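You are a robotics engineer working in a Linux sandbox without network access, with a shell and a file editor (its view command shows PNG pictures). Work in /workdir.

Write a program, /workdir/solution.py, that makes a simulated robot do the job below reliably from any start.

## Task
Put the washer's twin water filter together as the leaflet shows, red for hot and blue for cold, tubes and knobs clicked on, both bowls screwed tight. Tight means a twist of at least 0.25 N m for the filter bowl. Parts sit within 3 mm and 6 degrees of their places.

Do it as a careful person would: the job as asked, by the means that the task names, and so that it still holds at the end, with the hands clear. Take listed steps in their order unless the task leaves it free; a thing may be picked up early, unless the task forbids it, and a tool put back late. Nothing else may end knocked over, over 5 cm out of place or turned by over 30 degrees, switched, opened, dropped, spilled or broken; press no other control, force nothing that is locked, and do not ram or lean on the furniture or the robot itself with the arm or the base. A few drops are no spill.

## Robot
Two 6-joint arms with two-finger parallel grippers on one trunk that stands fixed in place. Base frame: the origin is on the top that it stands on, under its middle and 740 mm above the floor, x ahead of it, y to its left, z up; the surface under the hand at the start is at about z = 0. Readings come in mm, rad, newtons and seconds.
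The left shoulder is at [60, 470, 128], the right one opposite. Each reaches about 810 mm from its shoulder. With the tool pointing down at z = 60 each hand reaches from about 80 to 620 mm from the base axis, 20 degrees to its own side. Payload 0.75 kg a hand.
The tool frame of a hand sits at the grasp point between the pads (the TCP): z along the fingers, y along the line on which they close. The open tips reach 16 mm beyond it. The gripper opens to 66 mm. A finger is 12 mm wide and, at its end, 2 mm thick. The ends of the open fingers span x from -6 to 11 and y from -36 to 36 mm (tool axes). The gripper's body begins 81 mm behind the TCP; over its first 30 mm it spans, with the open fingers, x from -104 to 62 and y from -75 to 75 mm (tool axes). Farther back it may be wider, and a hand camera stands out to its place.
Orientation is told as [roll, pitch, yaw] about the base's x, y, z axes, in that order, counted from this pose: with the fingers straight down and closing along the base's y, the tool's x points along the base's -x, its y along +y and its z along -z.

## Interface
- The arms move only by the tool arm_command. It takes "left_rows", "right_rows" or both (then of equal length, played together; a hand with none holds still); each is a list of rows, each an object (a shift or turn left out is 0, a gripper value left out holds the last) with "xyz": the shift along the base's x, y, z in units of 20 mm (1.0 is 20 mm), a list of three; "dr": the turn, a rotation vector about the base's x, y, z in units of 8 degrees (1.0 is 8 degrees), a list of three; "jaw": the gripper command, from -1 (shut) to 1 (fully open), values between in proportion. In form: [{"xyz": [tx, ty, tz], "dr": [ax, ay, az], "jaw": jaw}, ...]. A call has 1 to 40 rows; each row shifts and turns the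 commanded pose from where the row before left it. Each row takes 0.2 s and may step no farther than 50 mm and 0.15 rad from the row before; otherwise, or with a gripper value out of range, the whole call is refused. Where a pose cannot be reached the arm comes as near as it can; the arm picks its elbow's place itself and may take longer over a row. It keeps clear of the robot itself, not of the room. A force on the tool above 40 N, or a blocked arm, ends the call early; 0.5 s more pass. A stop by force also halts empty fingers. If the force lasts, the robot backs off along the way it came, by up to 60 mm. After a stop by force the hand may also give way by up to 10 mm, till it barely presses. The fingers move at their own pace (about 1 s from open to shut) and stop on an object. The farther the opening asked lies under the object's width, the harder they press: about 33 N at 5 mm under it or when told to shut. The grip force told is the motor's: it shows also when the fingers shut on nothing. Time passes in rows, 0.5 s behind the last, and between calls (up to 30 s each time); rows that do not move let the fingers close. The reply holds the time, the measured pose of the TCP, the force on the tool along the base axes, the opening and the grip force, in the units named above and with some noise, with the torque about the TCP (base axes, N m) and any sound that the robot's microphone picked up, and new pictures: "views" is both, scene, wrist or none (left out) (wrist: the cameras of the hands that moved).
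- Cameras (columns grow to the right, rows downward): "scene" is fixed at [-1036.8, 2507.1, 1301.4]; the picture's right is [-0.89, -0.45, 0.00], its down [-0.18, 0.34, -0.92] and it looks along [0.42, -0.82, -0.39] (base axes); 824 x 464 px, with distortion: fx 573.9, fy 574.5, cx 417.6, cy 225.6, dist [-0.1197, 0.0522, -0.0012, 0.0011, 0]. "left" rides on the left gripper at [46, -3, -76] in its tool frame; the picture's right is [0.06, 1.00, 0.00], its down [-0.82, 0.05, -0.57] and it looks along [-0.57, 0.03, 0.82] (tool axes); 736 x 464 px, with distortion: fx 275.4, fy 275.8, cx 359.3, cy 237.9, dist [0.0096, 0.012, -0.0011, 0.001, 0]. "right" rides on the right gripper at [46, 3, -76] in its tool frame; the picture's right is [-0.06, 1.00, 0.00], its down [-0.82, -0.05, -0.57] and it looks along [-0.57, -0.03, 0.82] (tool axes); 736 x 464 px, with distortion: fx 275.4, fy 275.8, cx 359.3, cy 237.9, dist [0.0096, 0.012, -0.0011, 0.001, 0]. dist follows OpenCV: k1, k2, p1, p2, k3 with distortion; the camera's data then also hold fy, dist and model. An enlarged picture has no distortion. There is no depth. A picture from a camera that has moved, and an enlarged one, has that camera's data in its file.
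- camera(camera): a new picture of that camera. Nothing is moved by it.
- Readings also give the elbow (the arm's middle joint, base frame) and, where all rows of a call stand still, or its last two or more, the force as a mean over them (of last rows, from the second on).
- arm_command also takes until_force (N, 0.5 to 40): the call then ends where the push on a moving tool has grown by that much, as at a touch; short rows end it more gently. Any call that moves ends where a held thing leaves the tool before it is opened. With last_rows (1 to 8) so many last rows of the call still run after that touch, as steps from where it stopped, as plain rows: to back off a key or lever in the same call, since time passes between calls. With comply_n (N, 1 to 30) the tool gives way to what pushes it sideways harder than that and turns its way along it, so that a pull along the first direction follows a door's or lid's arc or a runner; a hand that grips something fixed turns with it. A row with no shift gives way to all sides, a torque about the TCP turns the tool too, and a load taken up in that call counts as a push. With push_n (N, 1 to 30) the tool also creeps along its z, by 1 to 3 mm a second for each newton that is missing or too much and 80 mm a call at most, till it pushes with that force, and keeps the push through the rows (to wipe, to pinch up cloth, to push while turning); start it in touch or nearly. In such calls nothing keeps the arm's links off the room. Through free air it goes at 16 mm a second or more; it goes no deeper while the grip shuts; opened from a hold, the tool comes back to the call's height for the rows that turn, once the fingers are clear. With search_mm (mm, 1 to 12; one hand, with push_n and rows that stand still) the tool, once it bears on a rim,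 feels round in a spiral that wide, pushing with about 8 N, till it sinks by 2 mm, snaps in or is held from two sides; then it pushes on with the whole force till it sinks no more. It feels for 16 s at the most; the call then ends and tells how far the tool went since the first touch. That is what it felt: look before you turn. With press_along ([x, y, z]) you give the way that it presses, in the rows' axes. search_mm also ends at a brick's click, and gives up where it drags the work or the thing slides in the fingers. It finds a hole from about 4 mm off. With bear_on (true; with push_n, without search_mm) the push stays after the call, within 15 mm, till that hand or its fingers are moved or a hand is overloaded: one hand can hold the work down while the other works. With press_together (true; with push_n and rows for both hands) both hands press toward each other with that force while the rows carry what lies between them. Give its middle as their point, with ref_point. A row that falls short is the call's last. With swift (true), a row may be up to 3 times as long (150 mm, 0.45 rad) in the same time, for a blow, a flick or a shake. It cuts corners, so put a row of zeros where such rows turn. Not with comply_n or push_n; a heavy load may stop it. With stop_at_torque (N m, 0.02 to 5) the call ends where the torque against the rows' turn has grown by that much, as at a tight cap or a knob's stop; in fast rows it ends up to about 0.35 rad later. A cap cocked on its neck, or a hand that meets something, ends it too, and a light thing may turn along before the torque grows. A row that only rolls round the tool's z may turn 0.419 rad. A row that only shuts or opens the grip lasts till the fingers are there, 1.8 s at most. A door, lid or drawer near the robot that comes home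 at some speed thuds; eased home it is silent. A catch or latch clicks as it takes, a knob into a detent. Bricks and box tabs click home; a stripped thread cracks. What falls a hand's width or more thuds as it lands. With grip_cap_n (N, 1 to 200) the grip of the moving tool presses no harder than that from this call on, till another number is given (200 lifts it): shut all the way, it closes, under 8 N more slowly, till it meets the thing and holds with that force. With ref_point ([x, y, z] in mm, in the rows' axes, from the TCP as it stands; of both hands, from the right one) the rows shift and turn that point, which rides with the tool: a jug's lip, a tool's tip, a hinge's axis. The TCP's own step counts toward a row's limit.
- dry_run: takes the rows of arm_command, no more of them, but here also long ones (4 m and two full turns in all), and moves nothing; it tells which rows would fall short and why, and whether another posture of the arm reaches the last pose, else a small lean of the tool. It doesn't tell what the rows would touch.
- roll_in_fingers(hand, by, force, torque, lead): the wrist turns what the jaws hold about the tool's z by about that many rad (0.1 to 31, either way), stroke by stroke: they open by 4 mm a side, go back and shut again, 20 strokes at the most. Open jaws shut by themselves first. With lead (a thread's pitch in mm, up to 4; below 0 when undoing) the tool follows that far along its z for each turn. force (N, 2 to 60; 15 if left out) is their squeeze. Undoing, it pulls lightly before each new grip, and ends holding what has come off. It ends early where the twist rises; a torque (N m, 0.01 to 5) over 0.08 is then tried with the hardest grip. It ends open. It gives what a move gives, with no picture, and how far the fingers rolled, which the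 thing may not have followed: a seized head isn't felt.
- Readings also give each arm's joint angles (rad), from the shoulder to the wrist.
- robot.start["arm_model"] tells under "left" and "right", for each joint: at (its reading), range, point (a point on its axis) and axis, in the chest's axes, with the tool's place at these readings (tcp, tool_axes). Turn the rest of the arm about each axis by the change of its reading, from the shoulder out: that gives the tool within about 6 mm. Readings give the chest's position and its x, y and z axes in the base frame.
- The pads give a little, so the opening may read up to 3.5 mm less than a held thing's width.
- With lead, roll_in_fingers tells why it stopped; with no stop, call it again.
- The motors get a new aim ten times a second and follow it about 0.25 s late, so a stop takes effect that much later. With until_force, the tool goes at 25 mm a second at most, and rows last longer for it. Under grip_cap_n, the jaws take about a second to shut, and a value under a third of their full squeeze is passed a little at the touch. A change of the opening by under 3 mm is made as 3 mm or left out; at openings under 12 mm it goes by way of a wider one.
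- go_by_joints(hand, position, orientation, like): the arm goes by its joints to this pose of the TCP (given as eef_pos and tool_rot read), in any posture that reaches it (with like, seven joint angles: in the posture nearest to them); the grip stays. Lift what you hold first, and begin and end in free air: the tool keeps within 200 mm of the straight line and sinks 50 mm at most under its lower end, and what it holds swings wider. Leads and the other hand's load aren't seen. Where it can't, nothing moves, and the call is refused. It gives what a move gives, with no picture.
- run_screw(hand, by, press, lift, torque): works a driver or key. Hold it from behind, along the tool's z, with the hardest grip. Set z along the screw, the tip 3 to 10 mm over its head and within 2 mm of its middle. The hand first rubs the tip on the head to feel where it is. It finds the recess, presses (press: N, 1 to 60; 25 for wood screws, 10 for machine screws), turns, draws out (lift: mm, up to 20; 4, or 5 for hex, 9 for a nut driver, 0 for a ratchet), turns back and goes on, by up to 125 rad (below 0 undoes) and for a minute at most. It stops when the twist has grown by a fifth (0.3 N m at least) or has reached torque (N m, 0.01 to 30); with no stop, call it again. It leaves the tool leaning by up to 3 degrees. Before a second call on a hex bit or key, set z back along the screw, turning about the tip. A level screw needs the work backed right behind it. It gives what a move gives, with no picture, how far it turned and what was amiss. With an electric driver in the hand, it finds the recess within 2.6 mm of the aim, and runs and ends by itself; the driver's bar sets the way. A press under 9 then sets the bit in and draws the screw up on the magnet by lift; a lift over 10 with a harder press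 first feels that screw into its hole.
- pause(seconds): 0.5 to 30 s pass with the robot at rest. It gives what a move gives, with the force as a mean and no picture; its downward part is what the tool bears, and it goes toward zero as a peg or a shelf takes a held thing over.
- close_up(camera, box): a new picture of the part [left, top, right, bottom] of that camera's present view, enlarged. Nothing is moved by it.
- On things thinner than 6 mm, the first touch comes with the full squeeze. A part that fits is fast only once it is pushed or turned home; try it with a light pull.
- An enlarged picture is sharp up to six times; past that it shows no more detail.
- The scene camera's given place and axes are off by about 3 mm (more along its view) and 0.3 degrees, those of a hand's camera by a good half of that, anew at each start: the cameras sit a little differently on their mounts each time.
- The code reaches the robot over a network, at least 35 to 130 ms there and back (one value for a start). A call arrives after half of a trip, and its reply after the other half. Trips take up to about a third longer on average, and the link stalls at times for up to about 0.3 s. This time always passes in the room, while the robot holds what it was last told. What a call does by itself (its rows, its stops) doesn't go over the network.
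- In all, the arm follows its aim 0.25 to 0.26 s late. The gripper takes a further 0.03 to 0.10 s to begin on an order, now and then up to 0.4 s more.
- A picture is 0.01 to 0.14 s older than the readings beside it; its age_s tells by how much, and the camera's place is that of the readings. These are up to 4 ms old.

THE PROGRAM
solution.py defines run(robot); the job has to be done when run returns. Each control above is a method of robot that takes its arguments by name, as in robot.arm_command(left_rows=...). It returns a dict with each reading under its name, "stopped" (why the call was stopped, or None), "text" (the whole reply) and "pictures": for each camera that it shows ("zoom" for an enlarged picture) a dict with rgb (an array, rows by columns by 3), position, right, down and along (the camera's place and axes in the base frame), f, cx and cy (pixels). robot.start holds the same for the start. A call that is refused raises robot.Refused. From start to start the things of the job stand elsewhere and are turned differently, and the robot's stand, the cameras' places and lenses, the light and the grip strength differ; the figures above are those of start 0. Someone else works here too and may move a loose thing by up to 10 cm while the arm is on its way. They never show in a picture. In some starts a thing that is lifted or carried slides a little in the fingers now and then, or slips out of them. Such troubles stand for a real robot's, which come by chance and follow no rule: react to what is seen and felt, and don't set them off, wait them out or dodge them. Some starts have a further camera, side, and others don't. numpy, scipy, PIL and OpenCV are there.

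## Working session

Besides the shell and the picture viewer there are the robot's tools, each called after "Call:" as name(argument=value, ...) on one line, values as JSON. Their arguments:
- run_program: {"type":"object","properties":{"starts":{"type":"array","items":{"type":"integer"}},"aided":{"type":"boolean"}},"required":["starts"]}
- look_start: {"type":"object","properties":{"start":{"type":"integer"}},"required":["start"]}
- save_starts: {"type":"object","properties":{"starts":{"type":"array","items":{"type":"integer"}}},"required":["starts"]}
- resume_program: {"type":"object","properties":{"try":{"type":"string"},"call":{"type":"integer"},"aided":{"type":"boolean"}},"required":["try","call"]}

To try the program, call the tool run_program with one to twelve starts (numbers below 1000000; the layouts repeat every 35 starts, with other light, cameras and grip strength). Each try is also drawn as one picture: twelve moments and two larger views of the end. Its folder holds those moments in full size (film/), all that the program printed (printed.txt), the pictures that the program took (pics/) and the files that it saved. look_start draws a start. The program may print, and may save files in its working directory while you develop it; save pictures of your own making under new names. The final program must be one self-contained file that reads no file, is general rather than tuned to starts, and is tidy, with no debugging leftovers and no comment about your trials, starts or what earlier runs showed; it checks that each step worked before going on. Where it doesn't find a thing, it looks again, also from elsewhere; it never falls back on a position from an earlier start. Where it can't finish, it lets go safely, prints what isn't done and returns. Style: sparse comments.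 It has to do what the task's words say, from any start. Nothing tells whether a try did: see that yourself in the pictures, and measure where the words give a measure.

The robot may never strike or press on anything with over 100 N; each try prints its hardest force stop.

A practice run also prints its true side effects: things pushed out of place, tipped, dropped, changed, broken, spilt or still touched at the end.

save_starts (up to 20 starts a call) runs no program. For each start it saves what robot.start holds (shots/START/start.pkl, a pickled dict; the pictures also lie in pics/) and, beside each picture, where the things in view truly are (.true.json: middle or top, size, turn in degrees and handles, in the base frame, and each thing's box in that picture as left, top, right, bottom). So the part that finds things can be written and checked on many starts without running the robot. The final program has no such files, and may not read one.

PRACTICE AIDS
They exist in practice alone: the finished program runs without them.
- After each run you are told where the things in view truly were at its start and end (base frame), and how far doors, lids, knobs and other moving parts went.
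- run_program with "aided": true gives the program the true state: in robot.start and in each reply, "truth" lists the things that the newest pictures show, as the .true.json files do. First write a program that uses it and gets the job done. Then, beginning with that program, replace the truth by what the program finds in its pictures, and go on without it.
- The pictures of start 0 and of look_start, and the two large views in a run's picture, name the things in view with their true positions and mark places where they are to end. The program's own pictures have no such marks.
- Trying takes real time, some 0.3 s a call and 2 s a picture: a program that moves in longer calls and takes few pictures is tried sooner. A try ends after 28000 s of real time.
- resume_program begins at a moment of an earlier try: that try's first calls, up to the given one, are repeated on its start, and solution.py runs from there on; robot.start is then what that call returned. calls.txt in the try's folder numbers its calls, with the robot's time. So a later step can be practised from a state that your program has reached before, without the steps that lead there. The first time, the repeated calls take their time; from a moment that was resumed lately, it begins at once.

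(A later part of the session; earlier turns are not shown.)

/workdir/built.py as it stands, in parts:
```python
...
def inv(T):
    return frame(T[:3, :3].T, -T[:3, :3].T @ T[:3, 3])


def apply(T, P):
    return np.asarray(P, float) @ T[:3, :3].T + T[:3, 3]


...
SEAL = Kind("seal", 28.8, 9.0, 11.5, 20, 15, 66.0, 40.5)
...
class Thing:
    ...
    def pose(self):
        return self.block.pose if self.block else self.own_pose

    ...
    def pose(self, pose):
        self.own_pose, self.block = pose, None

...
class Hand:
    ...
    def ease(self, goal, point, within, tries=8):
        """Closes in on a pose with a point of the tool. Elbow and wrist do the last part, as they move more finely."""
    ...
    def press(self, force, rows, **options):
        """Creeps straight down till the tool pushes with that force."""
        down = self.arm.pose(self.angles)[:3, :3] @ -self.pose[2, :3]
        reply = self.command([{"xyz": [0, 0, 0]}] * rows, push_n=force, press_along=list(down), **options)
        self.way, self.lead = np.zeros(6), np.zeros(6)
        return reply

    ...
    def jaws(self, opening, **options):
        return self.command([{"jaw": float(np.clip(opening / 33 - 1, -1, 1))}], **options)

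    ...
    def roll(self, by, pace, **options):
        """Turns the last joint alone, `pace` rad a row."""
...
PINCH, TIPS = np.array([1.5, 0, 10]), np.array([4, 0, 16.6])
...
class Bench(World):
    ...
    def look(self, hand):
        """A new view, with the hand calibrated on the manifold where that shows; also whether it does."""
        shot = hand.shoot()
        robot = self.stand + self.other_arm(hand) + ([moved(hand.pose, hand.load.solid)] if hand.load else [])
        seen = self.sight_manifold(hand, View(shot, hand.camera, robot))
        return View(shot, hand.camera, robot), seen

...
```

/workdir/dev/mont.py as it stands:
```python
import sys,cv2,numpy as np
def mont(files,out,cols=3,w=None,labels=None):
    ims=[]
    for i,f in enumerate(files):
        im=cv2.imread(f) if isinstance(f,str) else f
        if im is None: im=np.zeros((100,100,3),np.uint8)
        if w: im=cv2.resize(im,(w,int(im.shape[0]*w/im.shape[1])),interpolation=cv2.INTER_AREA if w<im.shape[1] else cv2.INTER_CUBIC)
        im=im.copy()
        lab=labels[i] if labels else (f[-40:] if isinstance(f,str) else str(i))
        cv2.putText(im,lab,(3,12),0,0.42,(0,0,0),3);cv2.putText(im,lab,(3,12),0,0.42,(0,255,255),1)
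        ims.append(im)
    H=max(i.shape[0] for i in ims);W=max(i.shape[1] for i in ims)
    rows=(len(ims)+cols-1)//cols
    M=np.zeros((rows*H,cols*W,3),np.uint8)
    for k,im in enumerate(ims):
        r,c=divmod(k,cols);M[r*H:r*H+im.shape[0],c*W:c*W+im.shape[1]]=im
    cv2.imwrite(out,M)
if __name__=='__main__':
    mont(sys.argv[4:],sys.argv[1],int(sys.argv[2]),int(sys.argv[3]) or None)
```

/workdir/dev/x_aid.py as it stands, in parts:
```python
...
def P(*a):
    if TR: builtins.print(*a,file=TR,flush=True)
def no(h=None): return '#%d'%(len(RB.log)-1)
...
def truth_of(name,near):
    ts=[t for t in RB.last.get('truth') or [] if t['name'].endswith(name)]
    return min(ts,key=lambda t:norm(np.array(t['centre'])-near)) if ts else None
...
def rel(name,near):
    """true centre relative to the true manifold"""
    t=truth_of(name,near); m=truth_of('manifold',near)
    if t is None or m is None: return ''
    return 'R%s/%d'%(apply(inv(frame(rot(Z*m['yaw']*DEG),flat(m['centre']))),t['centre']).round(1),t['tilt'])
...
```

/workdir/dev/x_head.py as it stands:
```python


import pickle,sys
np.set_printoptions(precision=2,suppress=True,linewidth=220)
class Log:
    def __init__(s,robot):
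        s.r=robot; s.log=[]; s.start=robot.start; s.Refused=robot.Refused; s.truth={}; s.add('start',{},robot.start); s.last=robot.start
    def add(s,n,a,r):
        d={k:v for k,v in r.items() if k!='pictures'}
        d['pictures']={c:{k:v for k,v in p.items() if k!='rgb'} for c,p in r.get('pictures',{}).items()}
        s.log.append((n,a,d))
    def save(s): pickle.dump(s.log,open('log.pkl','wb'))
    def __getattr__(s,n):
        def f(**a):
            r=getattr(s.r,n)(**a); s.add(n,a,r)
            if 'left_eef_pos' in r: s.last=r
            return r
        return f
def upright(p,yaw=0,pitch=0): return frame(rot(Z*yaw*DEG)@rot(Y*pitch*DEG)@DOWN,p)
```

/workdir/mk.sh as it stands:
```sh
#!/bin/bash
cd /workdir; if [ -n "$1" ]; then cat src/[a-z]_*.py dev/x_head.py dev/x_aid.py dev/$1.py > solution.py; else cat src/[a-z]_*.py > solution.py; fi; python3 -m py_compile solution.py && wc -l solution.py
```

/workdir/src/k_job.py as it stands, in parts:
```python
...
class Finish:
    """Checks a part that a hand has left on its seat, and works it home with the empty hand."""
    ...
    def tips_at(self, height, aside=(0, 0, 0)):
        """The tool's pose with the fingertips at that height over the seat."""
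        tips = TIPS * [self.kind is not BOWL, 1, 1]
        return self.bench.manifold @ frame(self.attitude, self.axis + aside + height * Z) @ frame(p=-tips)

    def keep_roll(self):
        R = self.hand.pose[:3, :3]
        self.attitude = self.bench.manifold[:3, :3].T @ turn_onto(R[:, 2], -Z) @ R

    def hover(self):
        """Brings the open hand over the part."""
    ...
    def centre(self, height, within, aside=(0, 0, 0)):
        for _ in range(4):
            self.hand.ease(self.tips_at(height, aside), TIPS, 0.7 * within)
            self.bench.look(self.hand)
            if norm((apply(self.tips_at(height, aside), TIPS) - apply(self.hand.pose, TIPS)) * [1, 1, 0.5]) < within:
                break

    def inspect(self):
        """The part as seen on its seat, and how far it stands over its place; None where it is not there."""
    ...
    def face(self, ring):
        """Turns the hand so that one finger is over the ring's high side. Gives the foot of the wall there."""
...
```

View /tmp/m.png

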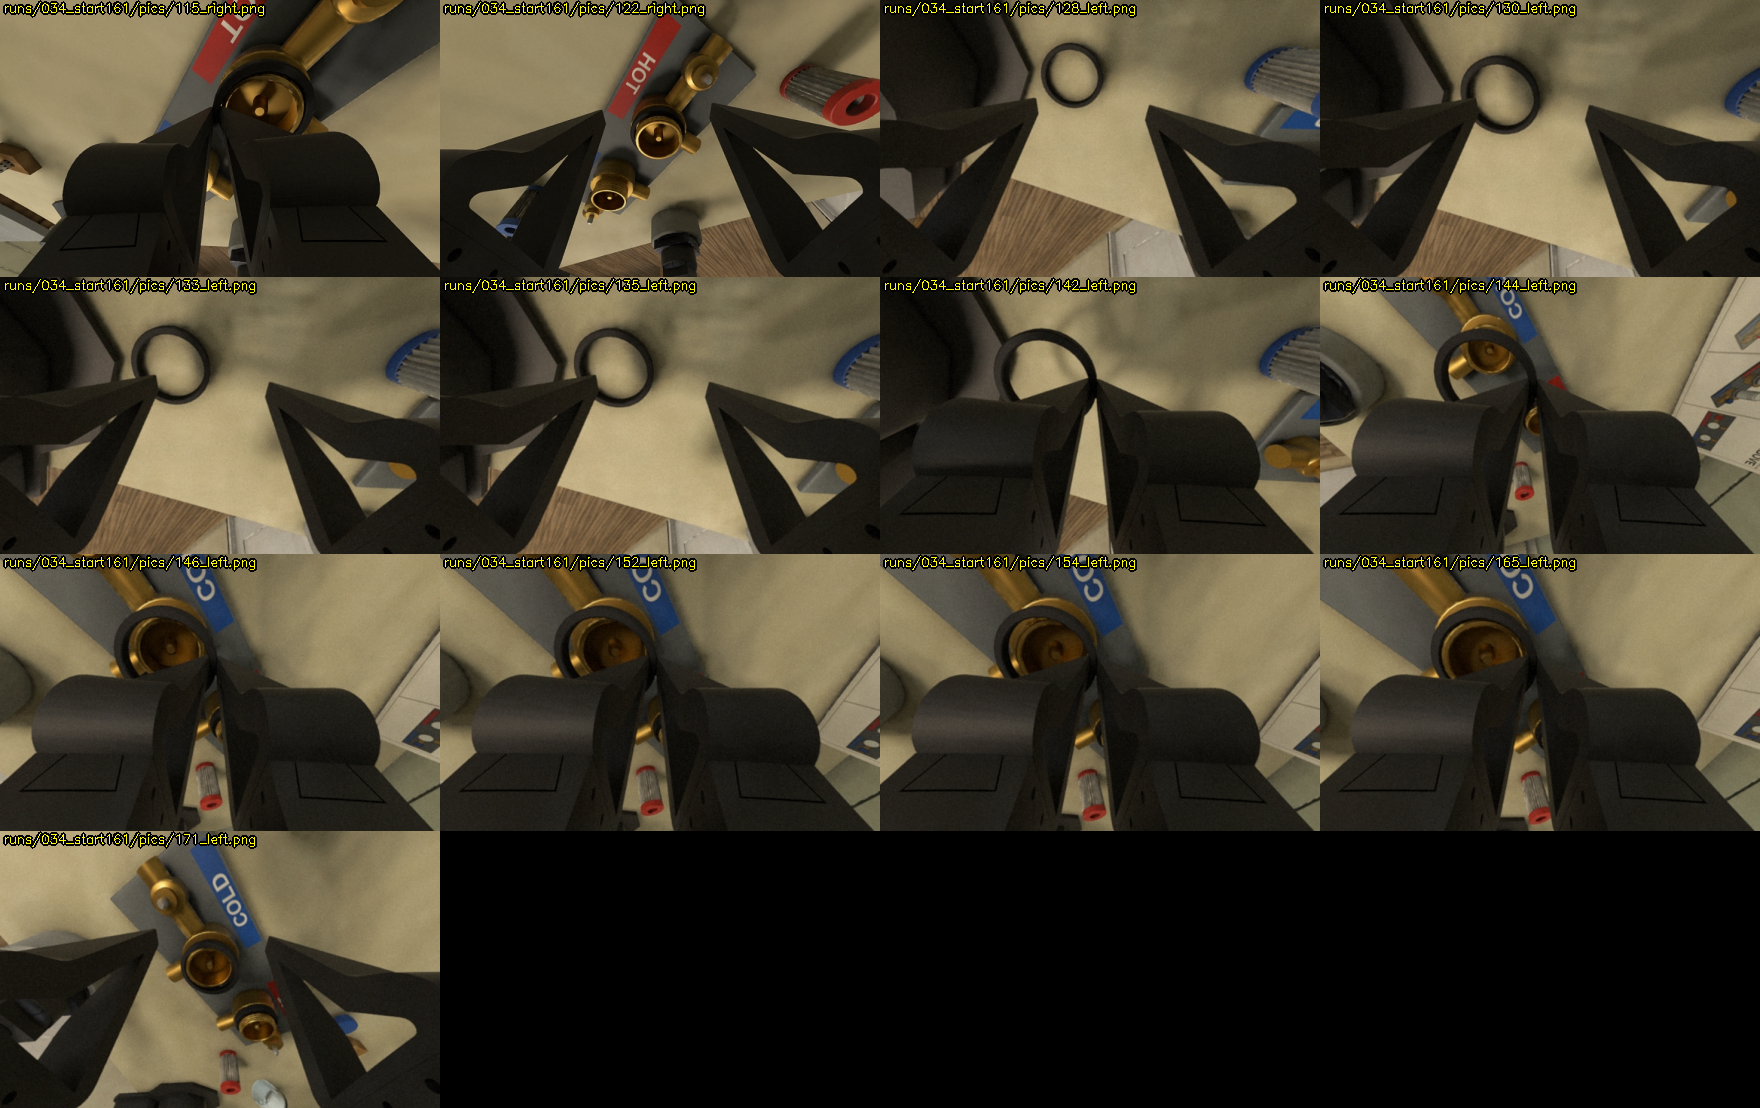

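```bash
cd /workdir; F=$(ls runs/034_start161/pics/*.png | awk -F/ '{split($NF,a,"_"); if (a[1]>=171 && a[1]<=330) print}' | head -12); echo $F | tr ' ' '\n' | sed 's/.*\///' | tr '\n' ' '; python3 dev/mont.py /tmp/m.png 3 600 $F
```

```text
171_left.png 178_left.png 183_left.png 199_left.png 206_left.png 209_left.png 224_left.png 231_left.png 235_left.png 246_left.png 259_left.png 264_left.png 
```

View /tmp/m.png

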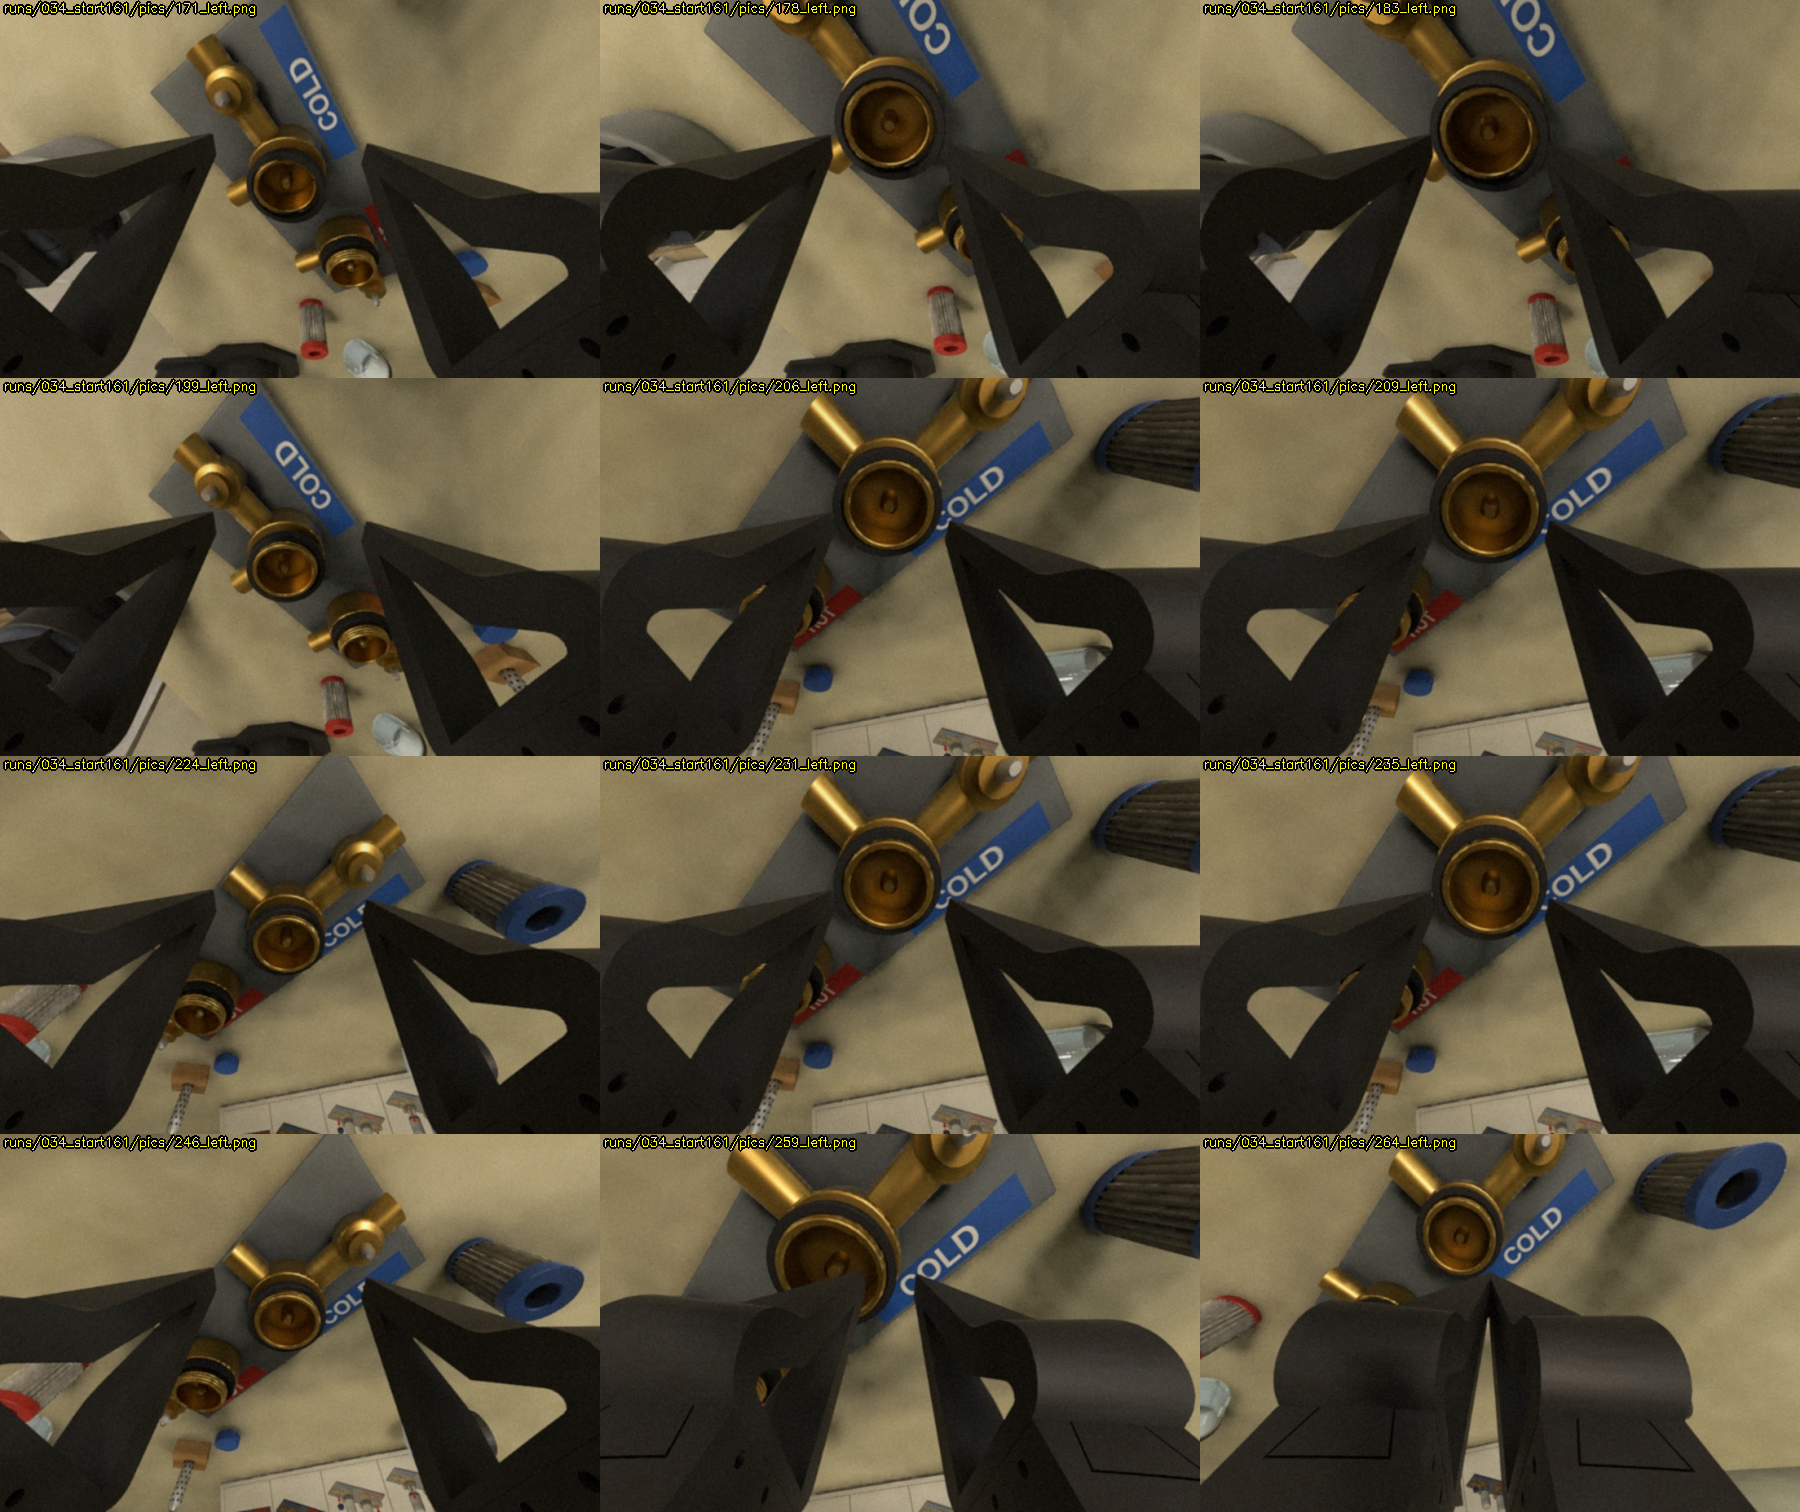

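```bash
cd /workdir; cp solution.py backup/solution_034.py; cat dev/seals.py; ./mk.sh seals
```

```text
del STEPS[2:]
World.missing=lambda w,held,f=World.missing:(STEPS.extend(ALL[2:]),f(w,held),STEPS.__delitem__(slice(2,None)))[1]
ALL=[(kind, colour) for kind in (SEAL, TUBE, CARTRIDGE, BOWL, KNOB) for colour in SIDES]
def go(job): job.work()
2024 solution.py
```

Call:
run_program(starts=[161], aided=true)

```text
start 161: the program ran to its end; ended at 231 s after 147 calls; force stops 0; side effects: none; picture: runs/035_start161/film.png
truly, at the start (base frame, mm): filter manifold middle [215.0, -35.0, 31.0], turned 117.0 degrees; bowl seal middle [116.0, 331.0, 5.0], turned -81.0 degrees; red cartridge middle [199.0, -247.0, 34.0], turned 109.0 degrees; bowl seal middle [400.0, 16.0, 5.0], turned -60.0 degrees; blue cartridge middle [209.0, 173.0, 34.0], turned 3.0 degrees; strainer tube middle [293.0, 384.0, 42.0], turned -126.0 degrees; filter bowl middle [449.0, 156.0, 28.0], turned -2.0 degrees; red valve knob middle [378.0, 445.0, 11.0], turned -111.0 degrees; strainer tube middle [423.0, -224.0, 42.0], turned -123.0 degrees; filter bowl middle [295.0, -405.0, 28.0], turned -148.0 degrees; blue valve knob middle [397.0, -146.0, 11.0], turned -164.0 degrees; holder block middle [423.0, -224.0, 11.0], turned -123.0 degrees; holder block middle [293.0, 384.0, 11.0], turned -126.0 degrees; leaflet middle [632.0, -25.0, 133.0], turned -84.0 degrees
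truly, at the end (base frame, mm): filter manifold middle [215.0, -35.0, 31.0], turned 117.0 degrees; bowl seal middle [187.0, 17.0, 45.0], turned 163.0 degrees; red cartridge middle [199.0, -247.0, 34.0], turned 109.0 degrees; bowl seal middle [242.0, -85.0, 45.0], turned 136.0 degrees; blue cartridge middle [209.0, 173.0, 34.0], turned 3.0 degrees; strainer tube middle [293.0, 384.0, 42.0], turned -126.0 degrees; filter bowl middle [449.0, 156.0, 28.0], turned -2.0 degrees; red valve knob middle [378.0, 445.0, 11.0], turned -111.0 degrees; strainer tube middle [423.0, -224.0, 42.0], turned -123.0 degrees; filter bowl middle [295.0, -405.0, 28.0], turned -148.0 degrees; blue valve knob middle [397.0, -146.0, 11.0], turned -164.0 degrees; holder block middle [293.0, 384.0, 11.0], turned -126.0 degrees; holder block middle [423.0, -224.0, 11.0], turned -123.0 degrees
fitted 2 227MB s +push_home s
```

```bash
cd /workdir; cat runs/035_start161/trace.txt | cut -c1-170 | sed -n 1,70p; ls runs/035_start161/*.pkl; sed -n 165,200p runs/034_start161/calls.txt | tr '\n' ';'
```

```text
 update #37 14 itu:0.76 itu:0.90 missing []
== seal red #37 t66
PICK #37 seal right [398.  14.   5.] tilt 0 grip 0
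 update #39 1 cse:0.83 missing []
 sight #39 seal 0.82/173 [397.2   14.15   2.62] T[400  16   5]/0
 sight #41 seal 0.84/156 [398.08  15.54   3.18] T[400  16   5]/0
 sight #43 seal 0.84/160 [396.96  14.72   2.59] T[400  16   5]/0
 load #51 1.00/100 [ 3.4  26.02 17.5 ] [ 0.01  0.   -1.  ] w 4.2
  foot #53 [  0.63  -0.62 155.92] l 0.85 m 0.82/251 chi 1 [-59.3   0.2 160.4] R[-59.9   1.3 160. ]/8
  foot #55 [-1.91 -3.6  76.31] l 0.76 m 0.81/208 chi 7 [-61.    4.   80.7] R[-60.8   4.   80. ]/12
  steer #57 70 [ 0.5 -0.7 69.9] F [1.3 1.5 2.2]
  foot #58 [ 0.74 -1.52 69.58] l 0.72 m 0.80/208 chi 2 [-62.8   3.3  74. ] R[-62.1   3.6  73. ]/12
  steer #63 70 [ 0.1  0.5 71.1] F [-2.5 -4.1 -1.4]
  foot #64 [-0.11  0.6  71.93] l 0.73 m 0.82/209 chi 4 [-60.6   3.   76.3] R[-59.9   3.6  75. ]/12
  steer #67 62 [ 0.6 -0.2 61.5] F [-1.5 -4.1  0.2]
  steer #71 62 [-0.3 -0.1 61.8] F [-2.7 -5.6 -0.3]
  steer #72 58 [-0.4 -0.3 57.4] F [0.8 2.2 1.8]
  steer #73 53.5 [-0.  -0.7 53.3] F [1.7 2.9 1.9]
  letgo #75 R[-58.1   0.4  57. ]/12
  after R[-56.8  -1.4  45. ]/0
 inspect #81 seal 0.66/101 high 1.9 R[-56.8  -1.4  45. ]/0
 push_home #82
  press 14 z66.6 #95 t157 F [-1.9, -3.0, 17.1] Tz -0.01 w 51.3 2.1 
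 inspect #101 seal 0.64/100 high 0.8 R[-56.8  -1.4  45. ]/0
== seal blue #103 t167
PICK #103 seal left [114. 330.   5.] tilt 0 grip 0
 update #106 1 cbl:0.98 ckn:0.84 cse:0.44 missing []
 sight #106 seal 0.87/178 [113.98 326.34   9.51] T[116 331   5]/0
 sight #108 seal 0.82/162 [114.18 324.89   8.61] T[116 331   5]/0
 load #115 0.81/96 [ 3.47 26.34 17.37] [ 0.01  0.   -1.  ] w 4.6
  foot #117 [  3.61  -0.25 138.44] l 0.85 m 0.86/240 chi 3 [ 55.4  -3.8 142.8] R[ 56.3  -4.  143. ]/13
  foot #119 [ 1.    1.84 75.86] l 0.75 m 0.83/171 chi 3 [58.6 -2.4 80.3] R[59.5 -2.2 80. ]/11
  steer #120 70 [-0.7 -0.3 69.4] F [ 0.7 -1.4  1.2]
  foot #121 [-0.45  1.16 68.13] l 0.61 m 0.87/166 chi 2 [56.5 -3.5 72.5] R[56.8 -3.1 73. ]/11
  steer #123 70 [-0.2 -0.3 71. ] F [ 0.7 -2.2  1.1]
  foot #124 [-0.51 -0.22 70.83] l 0.60 m 0.87/173 chi 0 [55.3 -2.8 75.3] R[55.9 -2.7 75. ]/11
  steer #128 62 [ 0.2 -0.8 62.6] F [-2.7  7.4 -0.6]
  steer #133 62 [ 0.6  0.1 61.2] F [ 1.9 -3.   1.5]
  steer #135 58 [ 1.2  0.2 59.4] F [-0.6  6.9 -1.5]
  steer #136 53.5 [ 0.   0.2 52.2] F [ 2.6 -3.5  1.6]
  letgo #138 R[58.6  0.4 59. ]/9
  after R[59.   1.3 45. ]/0
 inspect #144 seal 0.64/104 high -0.6 R[59.   1.3 45. ]/0
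runs/035_start161/ck103.pkl
runs/035_start161/ck147.pkl
runs/035_start161/ck37.pkl
runs/035_start161/log.pkl
runs/035_start161/rec.pkl
165 254.7 s arm_command;166 256.3 s arm_command;167 257.1 s arm_command;168 257.9 s arm_command;169 259.6 s arm_command;170 260.4 s arm_command;171 262.6 s arm_command;172 263.4 s arm_command;173 265.0 s arm_command;174 266.0 s arm_command;175 267.4 s arm_command;176 268.2 s arm_command;177 269.3 s arm_command;178 270.1 s arm_command;179 270.9 s arm_command;180 271.9 s arm_command;181 272.7 s arm_command;182 273.5 s arm_command;183 274.3 s arm_command;184 275.1 s arm_command;185 275.9 s arm_command;186 276.7 s arm_command;187 279.7 s arm_command;188 280.7 s arm_command;189 282.1 s arm_command;190 282.9 s arm_command;191 283.9 s arm_command;192 285.5 s arm_command;193 286.3 s arm_command;194 287.9 s arm_command;195 288.7 s arm_command;196 290.3 s arm_command;197 291.3 s arm_command;198 292.9 s arm_command;199 293.7 s arm_command;200 294.9 s arm_command;
```

```bash
cd /workdir; cat > dev/e16.py <<'E'
RESUME='/workdir/runs/035_start161/ck147.pkl'
def go(job):
    b=job.bench; h=b.hands[0]; step=(SEAL,'blue')
    b.look(h); b.look(h)
    f=Finish(job,h,np.eye(3),step); f.keep_roll()
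    def st(tag):
        b.look(h); t=truth_of('seal',h.pose[:3,3]); P(tag,no(),apply(inv(b.manifold)@h.pose,TIPS).round(1),'F',h.force,'w',h.opening,rel('seal',h.pose[:3,3]),t and t['yaw'])
    th,high=f.inspect(); f.face(th)
    f.hover(); h.jaws(51); f.centre(83,3); f.centre(74,1.1); st('over')
    for z in (69,64,59): h.ease(f.tips_at(z),TIPS,.9,3); st(z)
    for F in (8,14,20,26): h.press(F,12); st('F%d'%F)
    h.jaws(66); st('open'); f.inspect()
E
./mk.sh e16
```

```text
2032 solution.py
```

Call:
resume_program(try="runs/034_start161", call=169, aided=true)

```text
start 161: the program ran to its end; ended at 310 s after 41 calls; force stops 0; side effects: none; picture: runs/036_start161/film.png
truly, at the start (base frame, mm): filter manifold middle [215.0, -35.0, 31.0], turned 117.0 degrees; bowl seal middle [116.0, 331.0, 5.0], turned -81.0 degrees; red cartridge middle [199.0, -247.0, 34.0], turned 109.0 degrees; bowl seal middle [400.0, 16.0, 5.0], turned -60.0 degrees; blue cartridge middle [209.0, 173.0, 34.0], turned 3.0 degrees; strainer tube middle [293.0, 384.0, 42.0], turned -126.0 degrees; filter bowl middle [449.0, 156.0, 28.0], turned -2.0 degrees; red valve knob middle [378.0, 445.0, 11.0], turned -111.0 degrees; strainer tube middle [423.0, -224.0, 42.0], turned -123.0 degrees; filter bowl middle [295.0, -405.0, 28.0], turned -148.0 degrees; blue valve knob middle [397.0, -146.0, 11.0], turned -164.0 degrees; holder block middle [423.0, -224.0, 11.0], turned -123.0 degrees; holder block middle [293.0, 384.0, 11.0], turned -126.0 degrees; leaflet middle [632.0, -25.0, 133.0], turned -84.0 degrees
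truly, at the end (base frame, mm): filter manifold middle [215.0, -35.0, 31.0], turned 117.0 degrees; bowl seal middle [189.0, 16.0, 48.0], turned -33.0 degrees; red cartridge middle [199.0, -247.0, 34.0], turned 109.0 degrees; bowl seal middle [242.0, -85.0, 45.0], turned 141.0 degrees; blue cartridge middle [209.0, 173.0, 34.0], turned 3.0 degrees; strainer tube middle [293.0, 384.0, 42.0], turned -126.0 degrees; filter bowl middle [449.0, 156.0, 28.0], turned -2.0 degrees; red valve knob middle [378.0, 445.0, 11.0], turned -111.0 degrees; strainer tube middle [423.0, -224.0, 42.0], turned -123.0 degrees; filter bowl middle [295.0, -405.0, 28.0], turned -148.0 degrees; blue valve knob middle [397.0, -146.0, 11.0], turned -164.0 degrees; holder block middle [423.0, -224.0, 11.0], turned -123.0 degrees; holder block middle [293.0, 384.0, 11.0], turned -126.0 degrees
fitted 2 138MB high8 +search
```

```bash
cd /workdir; cat runs/036_start161/trace.txt | cut -c1-200; F=$(ls runs/036_start161/pics/*left.png | tail -12); python3 - $F <<'E'
import sys,cv2,numpy as np
sys.path.insert(0,'dev')
from mont import mont
ims=[cv2.resize(np.clip(cv2.imread(f)[30:290,220:500]*1.6,0,255).astype(np.uint8),None,fx=1.6,fy=1.6,interpolation=cv2.INTER_CUBIC) for f in sys.argv[1:]]
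mont(ims,'/tmp/m.png',4,labels=[f[-12:] for f in sys.argv[1:]])
E
```

```text
 inspect #6 seal 0.80/112 high 8.5 R[57.2  0.  54. ]/4
over #15 [58.5 -0.7 74.2] F [ 2.  -1.4  2.4] w 50.9 R[57.2  0.  54. ]/4 -33.0
69 #19 [58.6 -0.7 67.8] F [-0.5  4.5 -0.5] w 50.9 R[57.2  0.  54. ]/4 -33.0
64 #23 [60.  -0.1 62.9] F [0.1 0.5 0.3] w 50.9 R[57.2  0.  54. ]/4 -33.0
59 #26 [57.8  0.3 59.8] F [0.1 0.5 7.1] w 50.2 R[57.2  0.  54. ]/3 -32.0
  press 8 z76.0 #27 t289 F [-0.8, 1.3, 9.7] Tz -0.07 w 50.9 0.1 
F8 #28 [57.4  0.5 59.1] F [ 0.3  1.1 10.1] w 50.9 R[57.2  0.  54. ]/2 -32.0
  press 14 z75.6 #29 t293 F [-0.2, 3.3, 15.7] Tz -0.06 w 50.9 1.6 
F14 #30 [57.3  0.6 59. ] F [-1.2  3.4 15.1] w 50.9 R[57.2  0.  54. ]/2 -32.0
  press 20 z75.1 #31 t297 F [-1.8, 7.4, 22.4] Tz -0.04 w 50.9 1.0 
F20 #32 [57.2  0.5 58.5] F [-2.4  7.4 21.6] w 50.9 R[57.2  0.  53. ]/3 -32.0
  press 26 z72.9 #33 t301 F [-3.0, 11.7, 26.3] Tz -0.07 w 50.9 1.3 
F26 #34 [57.1  0.6 56.5] F [-2.9 12.5 26.9] w 50.9 R[57.7  0.9 50. ]/8 -33.0
open #36 [53.2  5.7 52.9] F [-0.5 -0.7 17.6] w 65.7 R[57.2  0.  48. ]/8 -33.0
 inspect #41 seal 0.61/84 high 0.9 R[57.2  0.  48. ]/8
```

View /tmp/m.png

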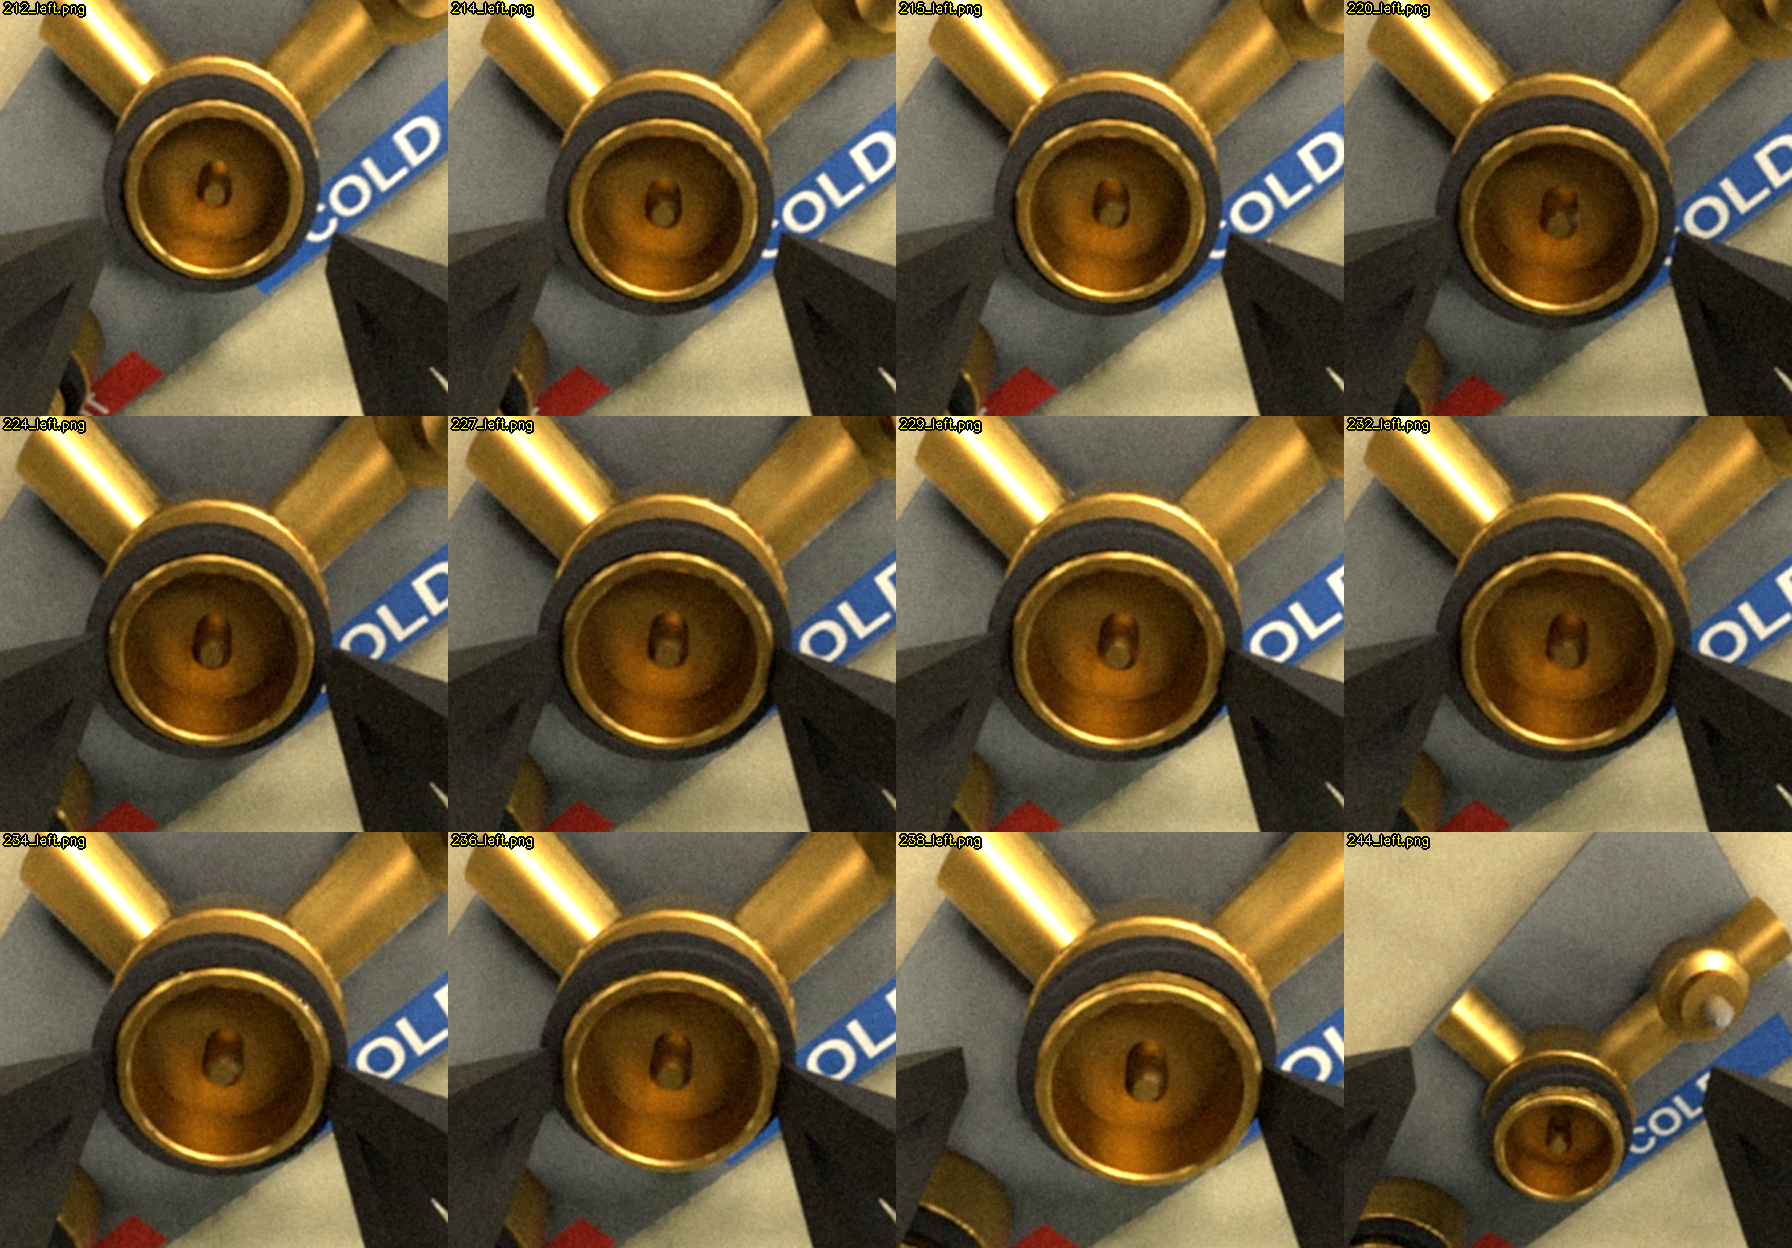

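```bash
cd /workdir; for r in runs/029* runs/030* runs/032* runs/033*; do awk -v r=$(basename $r) '/^== /{k=$2} k=="seal" && /inspect|push_home|take_up/{ if ($1=="inspect") s=s" ["$6" "$(NF-1)" "$NF"]"; else s=s" "$1} /^== /{ if (s ~ /push|take/) print r, s; s=""}' $r/trace.txt; done | cut -c1-220
```

```text
029_start103  [14.2 58. ]/6] push_home [0.1 45. ]/0]
029_start93  [14.9 59. ]/8] push_home [-0.5 45. ]/0]
030_start105  [14.9 -0. 59.]/10] push_home [0.5 1. 45.]/0]
030_start111  [13.0 -0. 58.]/9] push_home [0.8 45. ]/0]
030_start111  [15.2 0. 60.]/11] push_home [-0.3 45. ]/0]
030_start114  [9.2 0. 54.]/13] push_home [1.9 0. 45.]/0]
030_start135  [13.1 58. ]/7] push_home [-0.4 45. ]/0]
032_start105  [14.4 -1. 58.]/18] take_up
032_start105  [17.0 -1. 60.]/5] push_home [2.0 0. 48.]/8]
032_start135  [11.3 55. ]/13] push_home [-0.9 45. ]/0]
033_start141  [14.9 0. 59.]/10] push_home [1.1 47. ]/5]
033_start142  [7.7 -0. 55.]/13] push_home [0.5 0. 45.]/0]
033_start145  [15.4 60. ]/5] push_home [-0.2 45. ]/0]
033_start152  [14.3 59. ]/10] push_home [2.9 49. ]/9]
```

```bash
cd /workdir; cat > dev/e16.py <<'E'
RESUME='/workdir/runs/035_start161/ck147.pkl'
def go(job):
    b=job.bench; h=b.hands[0]; step=(SEAL,'blue')
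    b.look(h); b.look(h)
    f=Finish(job,h,np.eye(3),step); f.keep_roll()
    def st(tag):
        b.look(h); t=truth_of('seal',h.pose[:3,3]); P(tag,no(),apply(inv(b.manifold)@h.pose,TIPS).round(1),'F',h.force,'Tz',h.torque[2],'w',h.opening,rel('seal',h.pose[:3,3]),t and t['yaw'])
    th,high=f.inspect(); f.face(th)
    f.hover(); h.jaws(52); f.centre(83,3); f.centre(74,1.1); st('over')
    for z in (69,64,59): h.ease(f.tips_at(z),TIPS,.9,3); st(z)
    h.press(6,8); st('F6')
    for a in (.3,-.6,.6,-.6): h.roll(a,.06,push_n=6); st('roll%.1f'%a)
    h.jaws(66); st('open'); f.inspect()
E
./mk.sh e16
```

```text
2033 solution.py
```

Call:
resume_program(try="runs/034_start161", call=169, aided=true)

```text
start 161: the program ran to its end; ended at 311 s after 42 calls; force stops 0; side effects: none; picture: runs/037_start161/film.png
truly, at the start (base frame, mm): filter manifold middle [215.0, -35.0, 31.0], turned 117.0 degrees; bowl seal middle [116.0, 331.0, 5.0], turned -81.0 degrees; red cartridge middle [199.0, -247.0, 34.0], turned 109.0 degrees; bowl seal middle [400.0, 16.0, 5.0], turned -60.0 degrees; blue cartridge middle [209.0, 173.0, 34.0], turned 3.0 degrees; strainer tube middle [293.0, 384.0, 42.0], turned -126.0 degrees; filter bowl middle [449.0, 156.0, 28.0], turned -2.0 degrees; red valve knob middle [378.0, 445.0, 11.0], turned -111.0 degrees; strainer tube middle [423.0, -224.0, 42.0], turned -123.0 degrees; filter bowl middle [295.0, -405.0, 28.0], turned -148.0 degrees; blue valve knob middle [397.0, -146.0, 11.0], turned -164.0 degrees; holder block middle [423.0, -224.0, 11.0], turned -123.0 degrees; holder block middle [293.0, 384.0, 11.0], turned -126.0 degrees; leaflet middle [632.0, -25.0, 133.0], turned -84.0 degrees
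truly, at the end (base frame, mm): filter manifold middle [215.0, -35.0, 31.0], turned 117.0 degrees; bowl seal middle [189.0, 16.0, 45.0], turned -34.0 degrees; red cartridge middle [199.0, -247.0, 34.0], turned 109.0 degrees; bowl seal middle [242.0, -85.0, 45.0], turned 141.0 degrees; blue cartridge middle [209.0, 173.0, 34.0], turned 3.0 degrees; strainer tube middle [293.0, 384.0, 42.0], turned -126.0 degrees; filter bowl middle [449.0, 156.0, 28.0], turned -2.0 degrees; red valve knob middle [378.0, 445.0, 11.0], turned -111.0 degrees; strainer tube middle [423.0, -224.0, 42.0], turned -123.0 degrees; filter bowl middle [295.0, -405.0, 28.0], turned -148.0 degrees; blue valve knob middle [397.0, -146.0, 11.0], turned -164.0 degrees; holder block middle [293.0, 384.0, 11.0], turned -126.0 degrees; holder block middle [423.0, -224.0, 11.0], turned -123.0 degrees
fitted 2 139MB high11
```

```bash
cd /workdir; cat runs/037_start161/trace.txt | cut -c1-200
```

```text
 inspect #6 seal 0.74/127 high 10.8 R[57.2  0.  54. ]/4
over #17 [57.7 -0.3 73.8] F [-1.3  4.3 -1.8] Tz 0.07 w 51.7 R[57.2  0.  54. ]/4 -33.0
69 #21 [58.2  0.3 69. ] F [-2.3  5.5 -0.5] Tz 0.0 w 51.7 R[57.2  0.  54. ]/4 -33.0
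64 #23 [58.1  0.3 64.3] F [ 0.1 -1.5  2.2] Tz 0.0 w 51.7 R[57.2  0.  54. ]/4 -33.0
59 #25 [58.3  0.4 59.3] F [ 0.6 -3.7  6.7] Tz -0.05 w 51.7 R[57.2  0.  54. ]/2 -32.0
  press 6 z74.8 #26 t288 F [0.6, -1.8, 6.7] Tz -0.06 w 51.7 0.3 
F6 #27 [58.3  0.5 58.2] F [ 0.9 -2.7  7.6] Tz -0.05 w 51.7 R[57.2  0.  53. ]/2 -32.0
  roll #28 0.30 q6 0.37 Tz 0.26 F [ 0.8 -4.5  9.4] z 74.0  
roll0.3 #29 [56.5  1.1 58. ] F [ 0.6 -5.4  9.4] Tz 0.18 w 51.7 R[57.2  0.  53. ]/2 -33.0
roll-0.6 #31 [56.9  0.2 57.9] F [-0.3  3.7  5.3] Tz -0.16 w 51.7 R[57.2  0.  53. ]/2 -32.0
  roll #32 0.60 q6 0.40 Tz 0.00 F [-0.5  0.1  1.4] z 68.4  
roll0.6 #33 [57.3 -0.3 52.2] F [-0.2  0.5  2.2] Tz 0.0 w 51.7 R[57.2  0.  45. ]/0 -35.0
roll-0.6 #35 [61.7 -2.2 49.5] F [-0.1  6.8  3.6] Tz -0.06 w 51.7 R[57.2  0.  45. ]/0 -34.0
open #37 [60.  -7.5 49.9] F [0.  7.  5.3] Tz -0.15 w 65.4 R[57.2  0.  45. ]/0 -34.0
 inspect #42 seal 0.70/93 high 0.6 R[57.2  0.  45. ]/0
```

```bash
cd /workdir; grep -n "^!!" runs/02[0-9]*/trace.txt runs/03[0-3]*/trace.txt | grep -i "left the tool\|held thing\|not in the fingers\|slipped" | cut -c1-200
```

```text
runs/023_start39/trace.txt:63:!! foot #163 the red cartridge has slipped
runs/023_start39/trace.txt:67:!! foot #173 the red cartridge has slipped
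runs/023_start39/trace.txt:71:!! foot #182 the red cartridge has slipped
runs/023_start39/trace.txt:75:!! foot #192 the red cartridge has slipped
runs/023_start39/trace.txt:79:!! foot #202 the red cartridge has slipped
runs/023_start39/trace.txt:83:!! foot #212 the red cartridge has slipped
runs/024_start76/trace.txt:104:!! foot #241 the red cartridge has slipped
runs/024_start90/trace.txt:39:!! foot #160 the seal has slipped
runs/024_start93/trace.txt:8:!! follow #49 stopped in row 11 (left hand): the held thing left the tool; the commanded pose is now the measured one
runs/024_start99/trace.txt:230:!! foot #681 the bowl has slipped
runs/030_start105/trace.txt:8:!! follow #49 stopped in row 5 (left hand): the held thing left the tool; the commanded pose is now the measured one
runs/030_start114/trace.txt:112:!! foot #399 the tube has slipped
runs/030_start128/trace.txt:100:!! foot #278 the tube has slipped
runs/030_start134/trace.txt:88:!! follow #240 stopped in row 4 (right hand): the held thing left the tool; the commanded pose is now the measured one
runs/030_start134/trace.txt:97:!! follow #288 stopped in row 4 (right hand): the held thing left the tool; the commanded pose is now the measured one
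runs/030_start134/trace.txt:103:!! follow #312 stopped in row 4 (right hand): the held thing left the tool; the commanded pose is now the measured one
runs/032_start105/trace.txt:45:!! pick #174 the seal is not in the fingers
runs/032_start105/trace.txt:163:!! follow #441 stopped in row 6 (left hand): the held thing left the tool; the commanded pose is now the measured one
runs/033_start144/trace.txt:7:!! sight_load #50 the seal is not in the fingers
```

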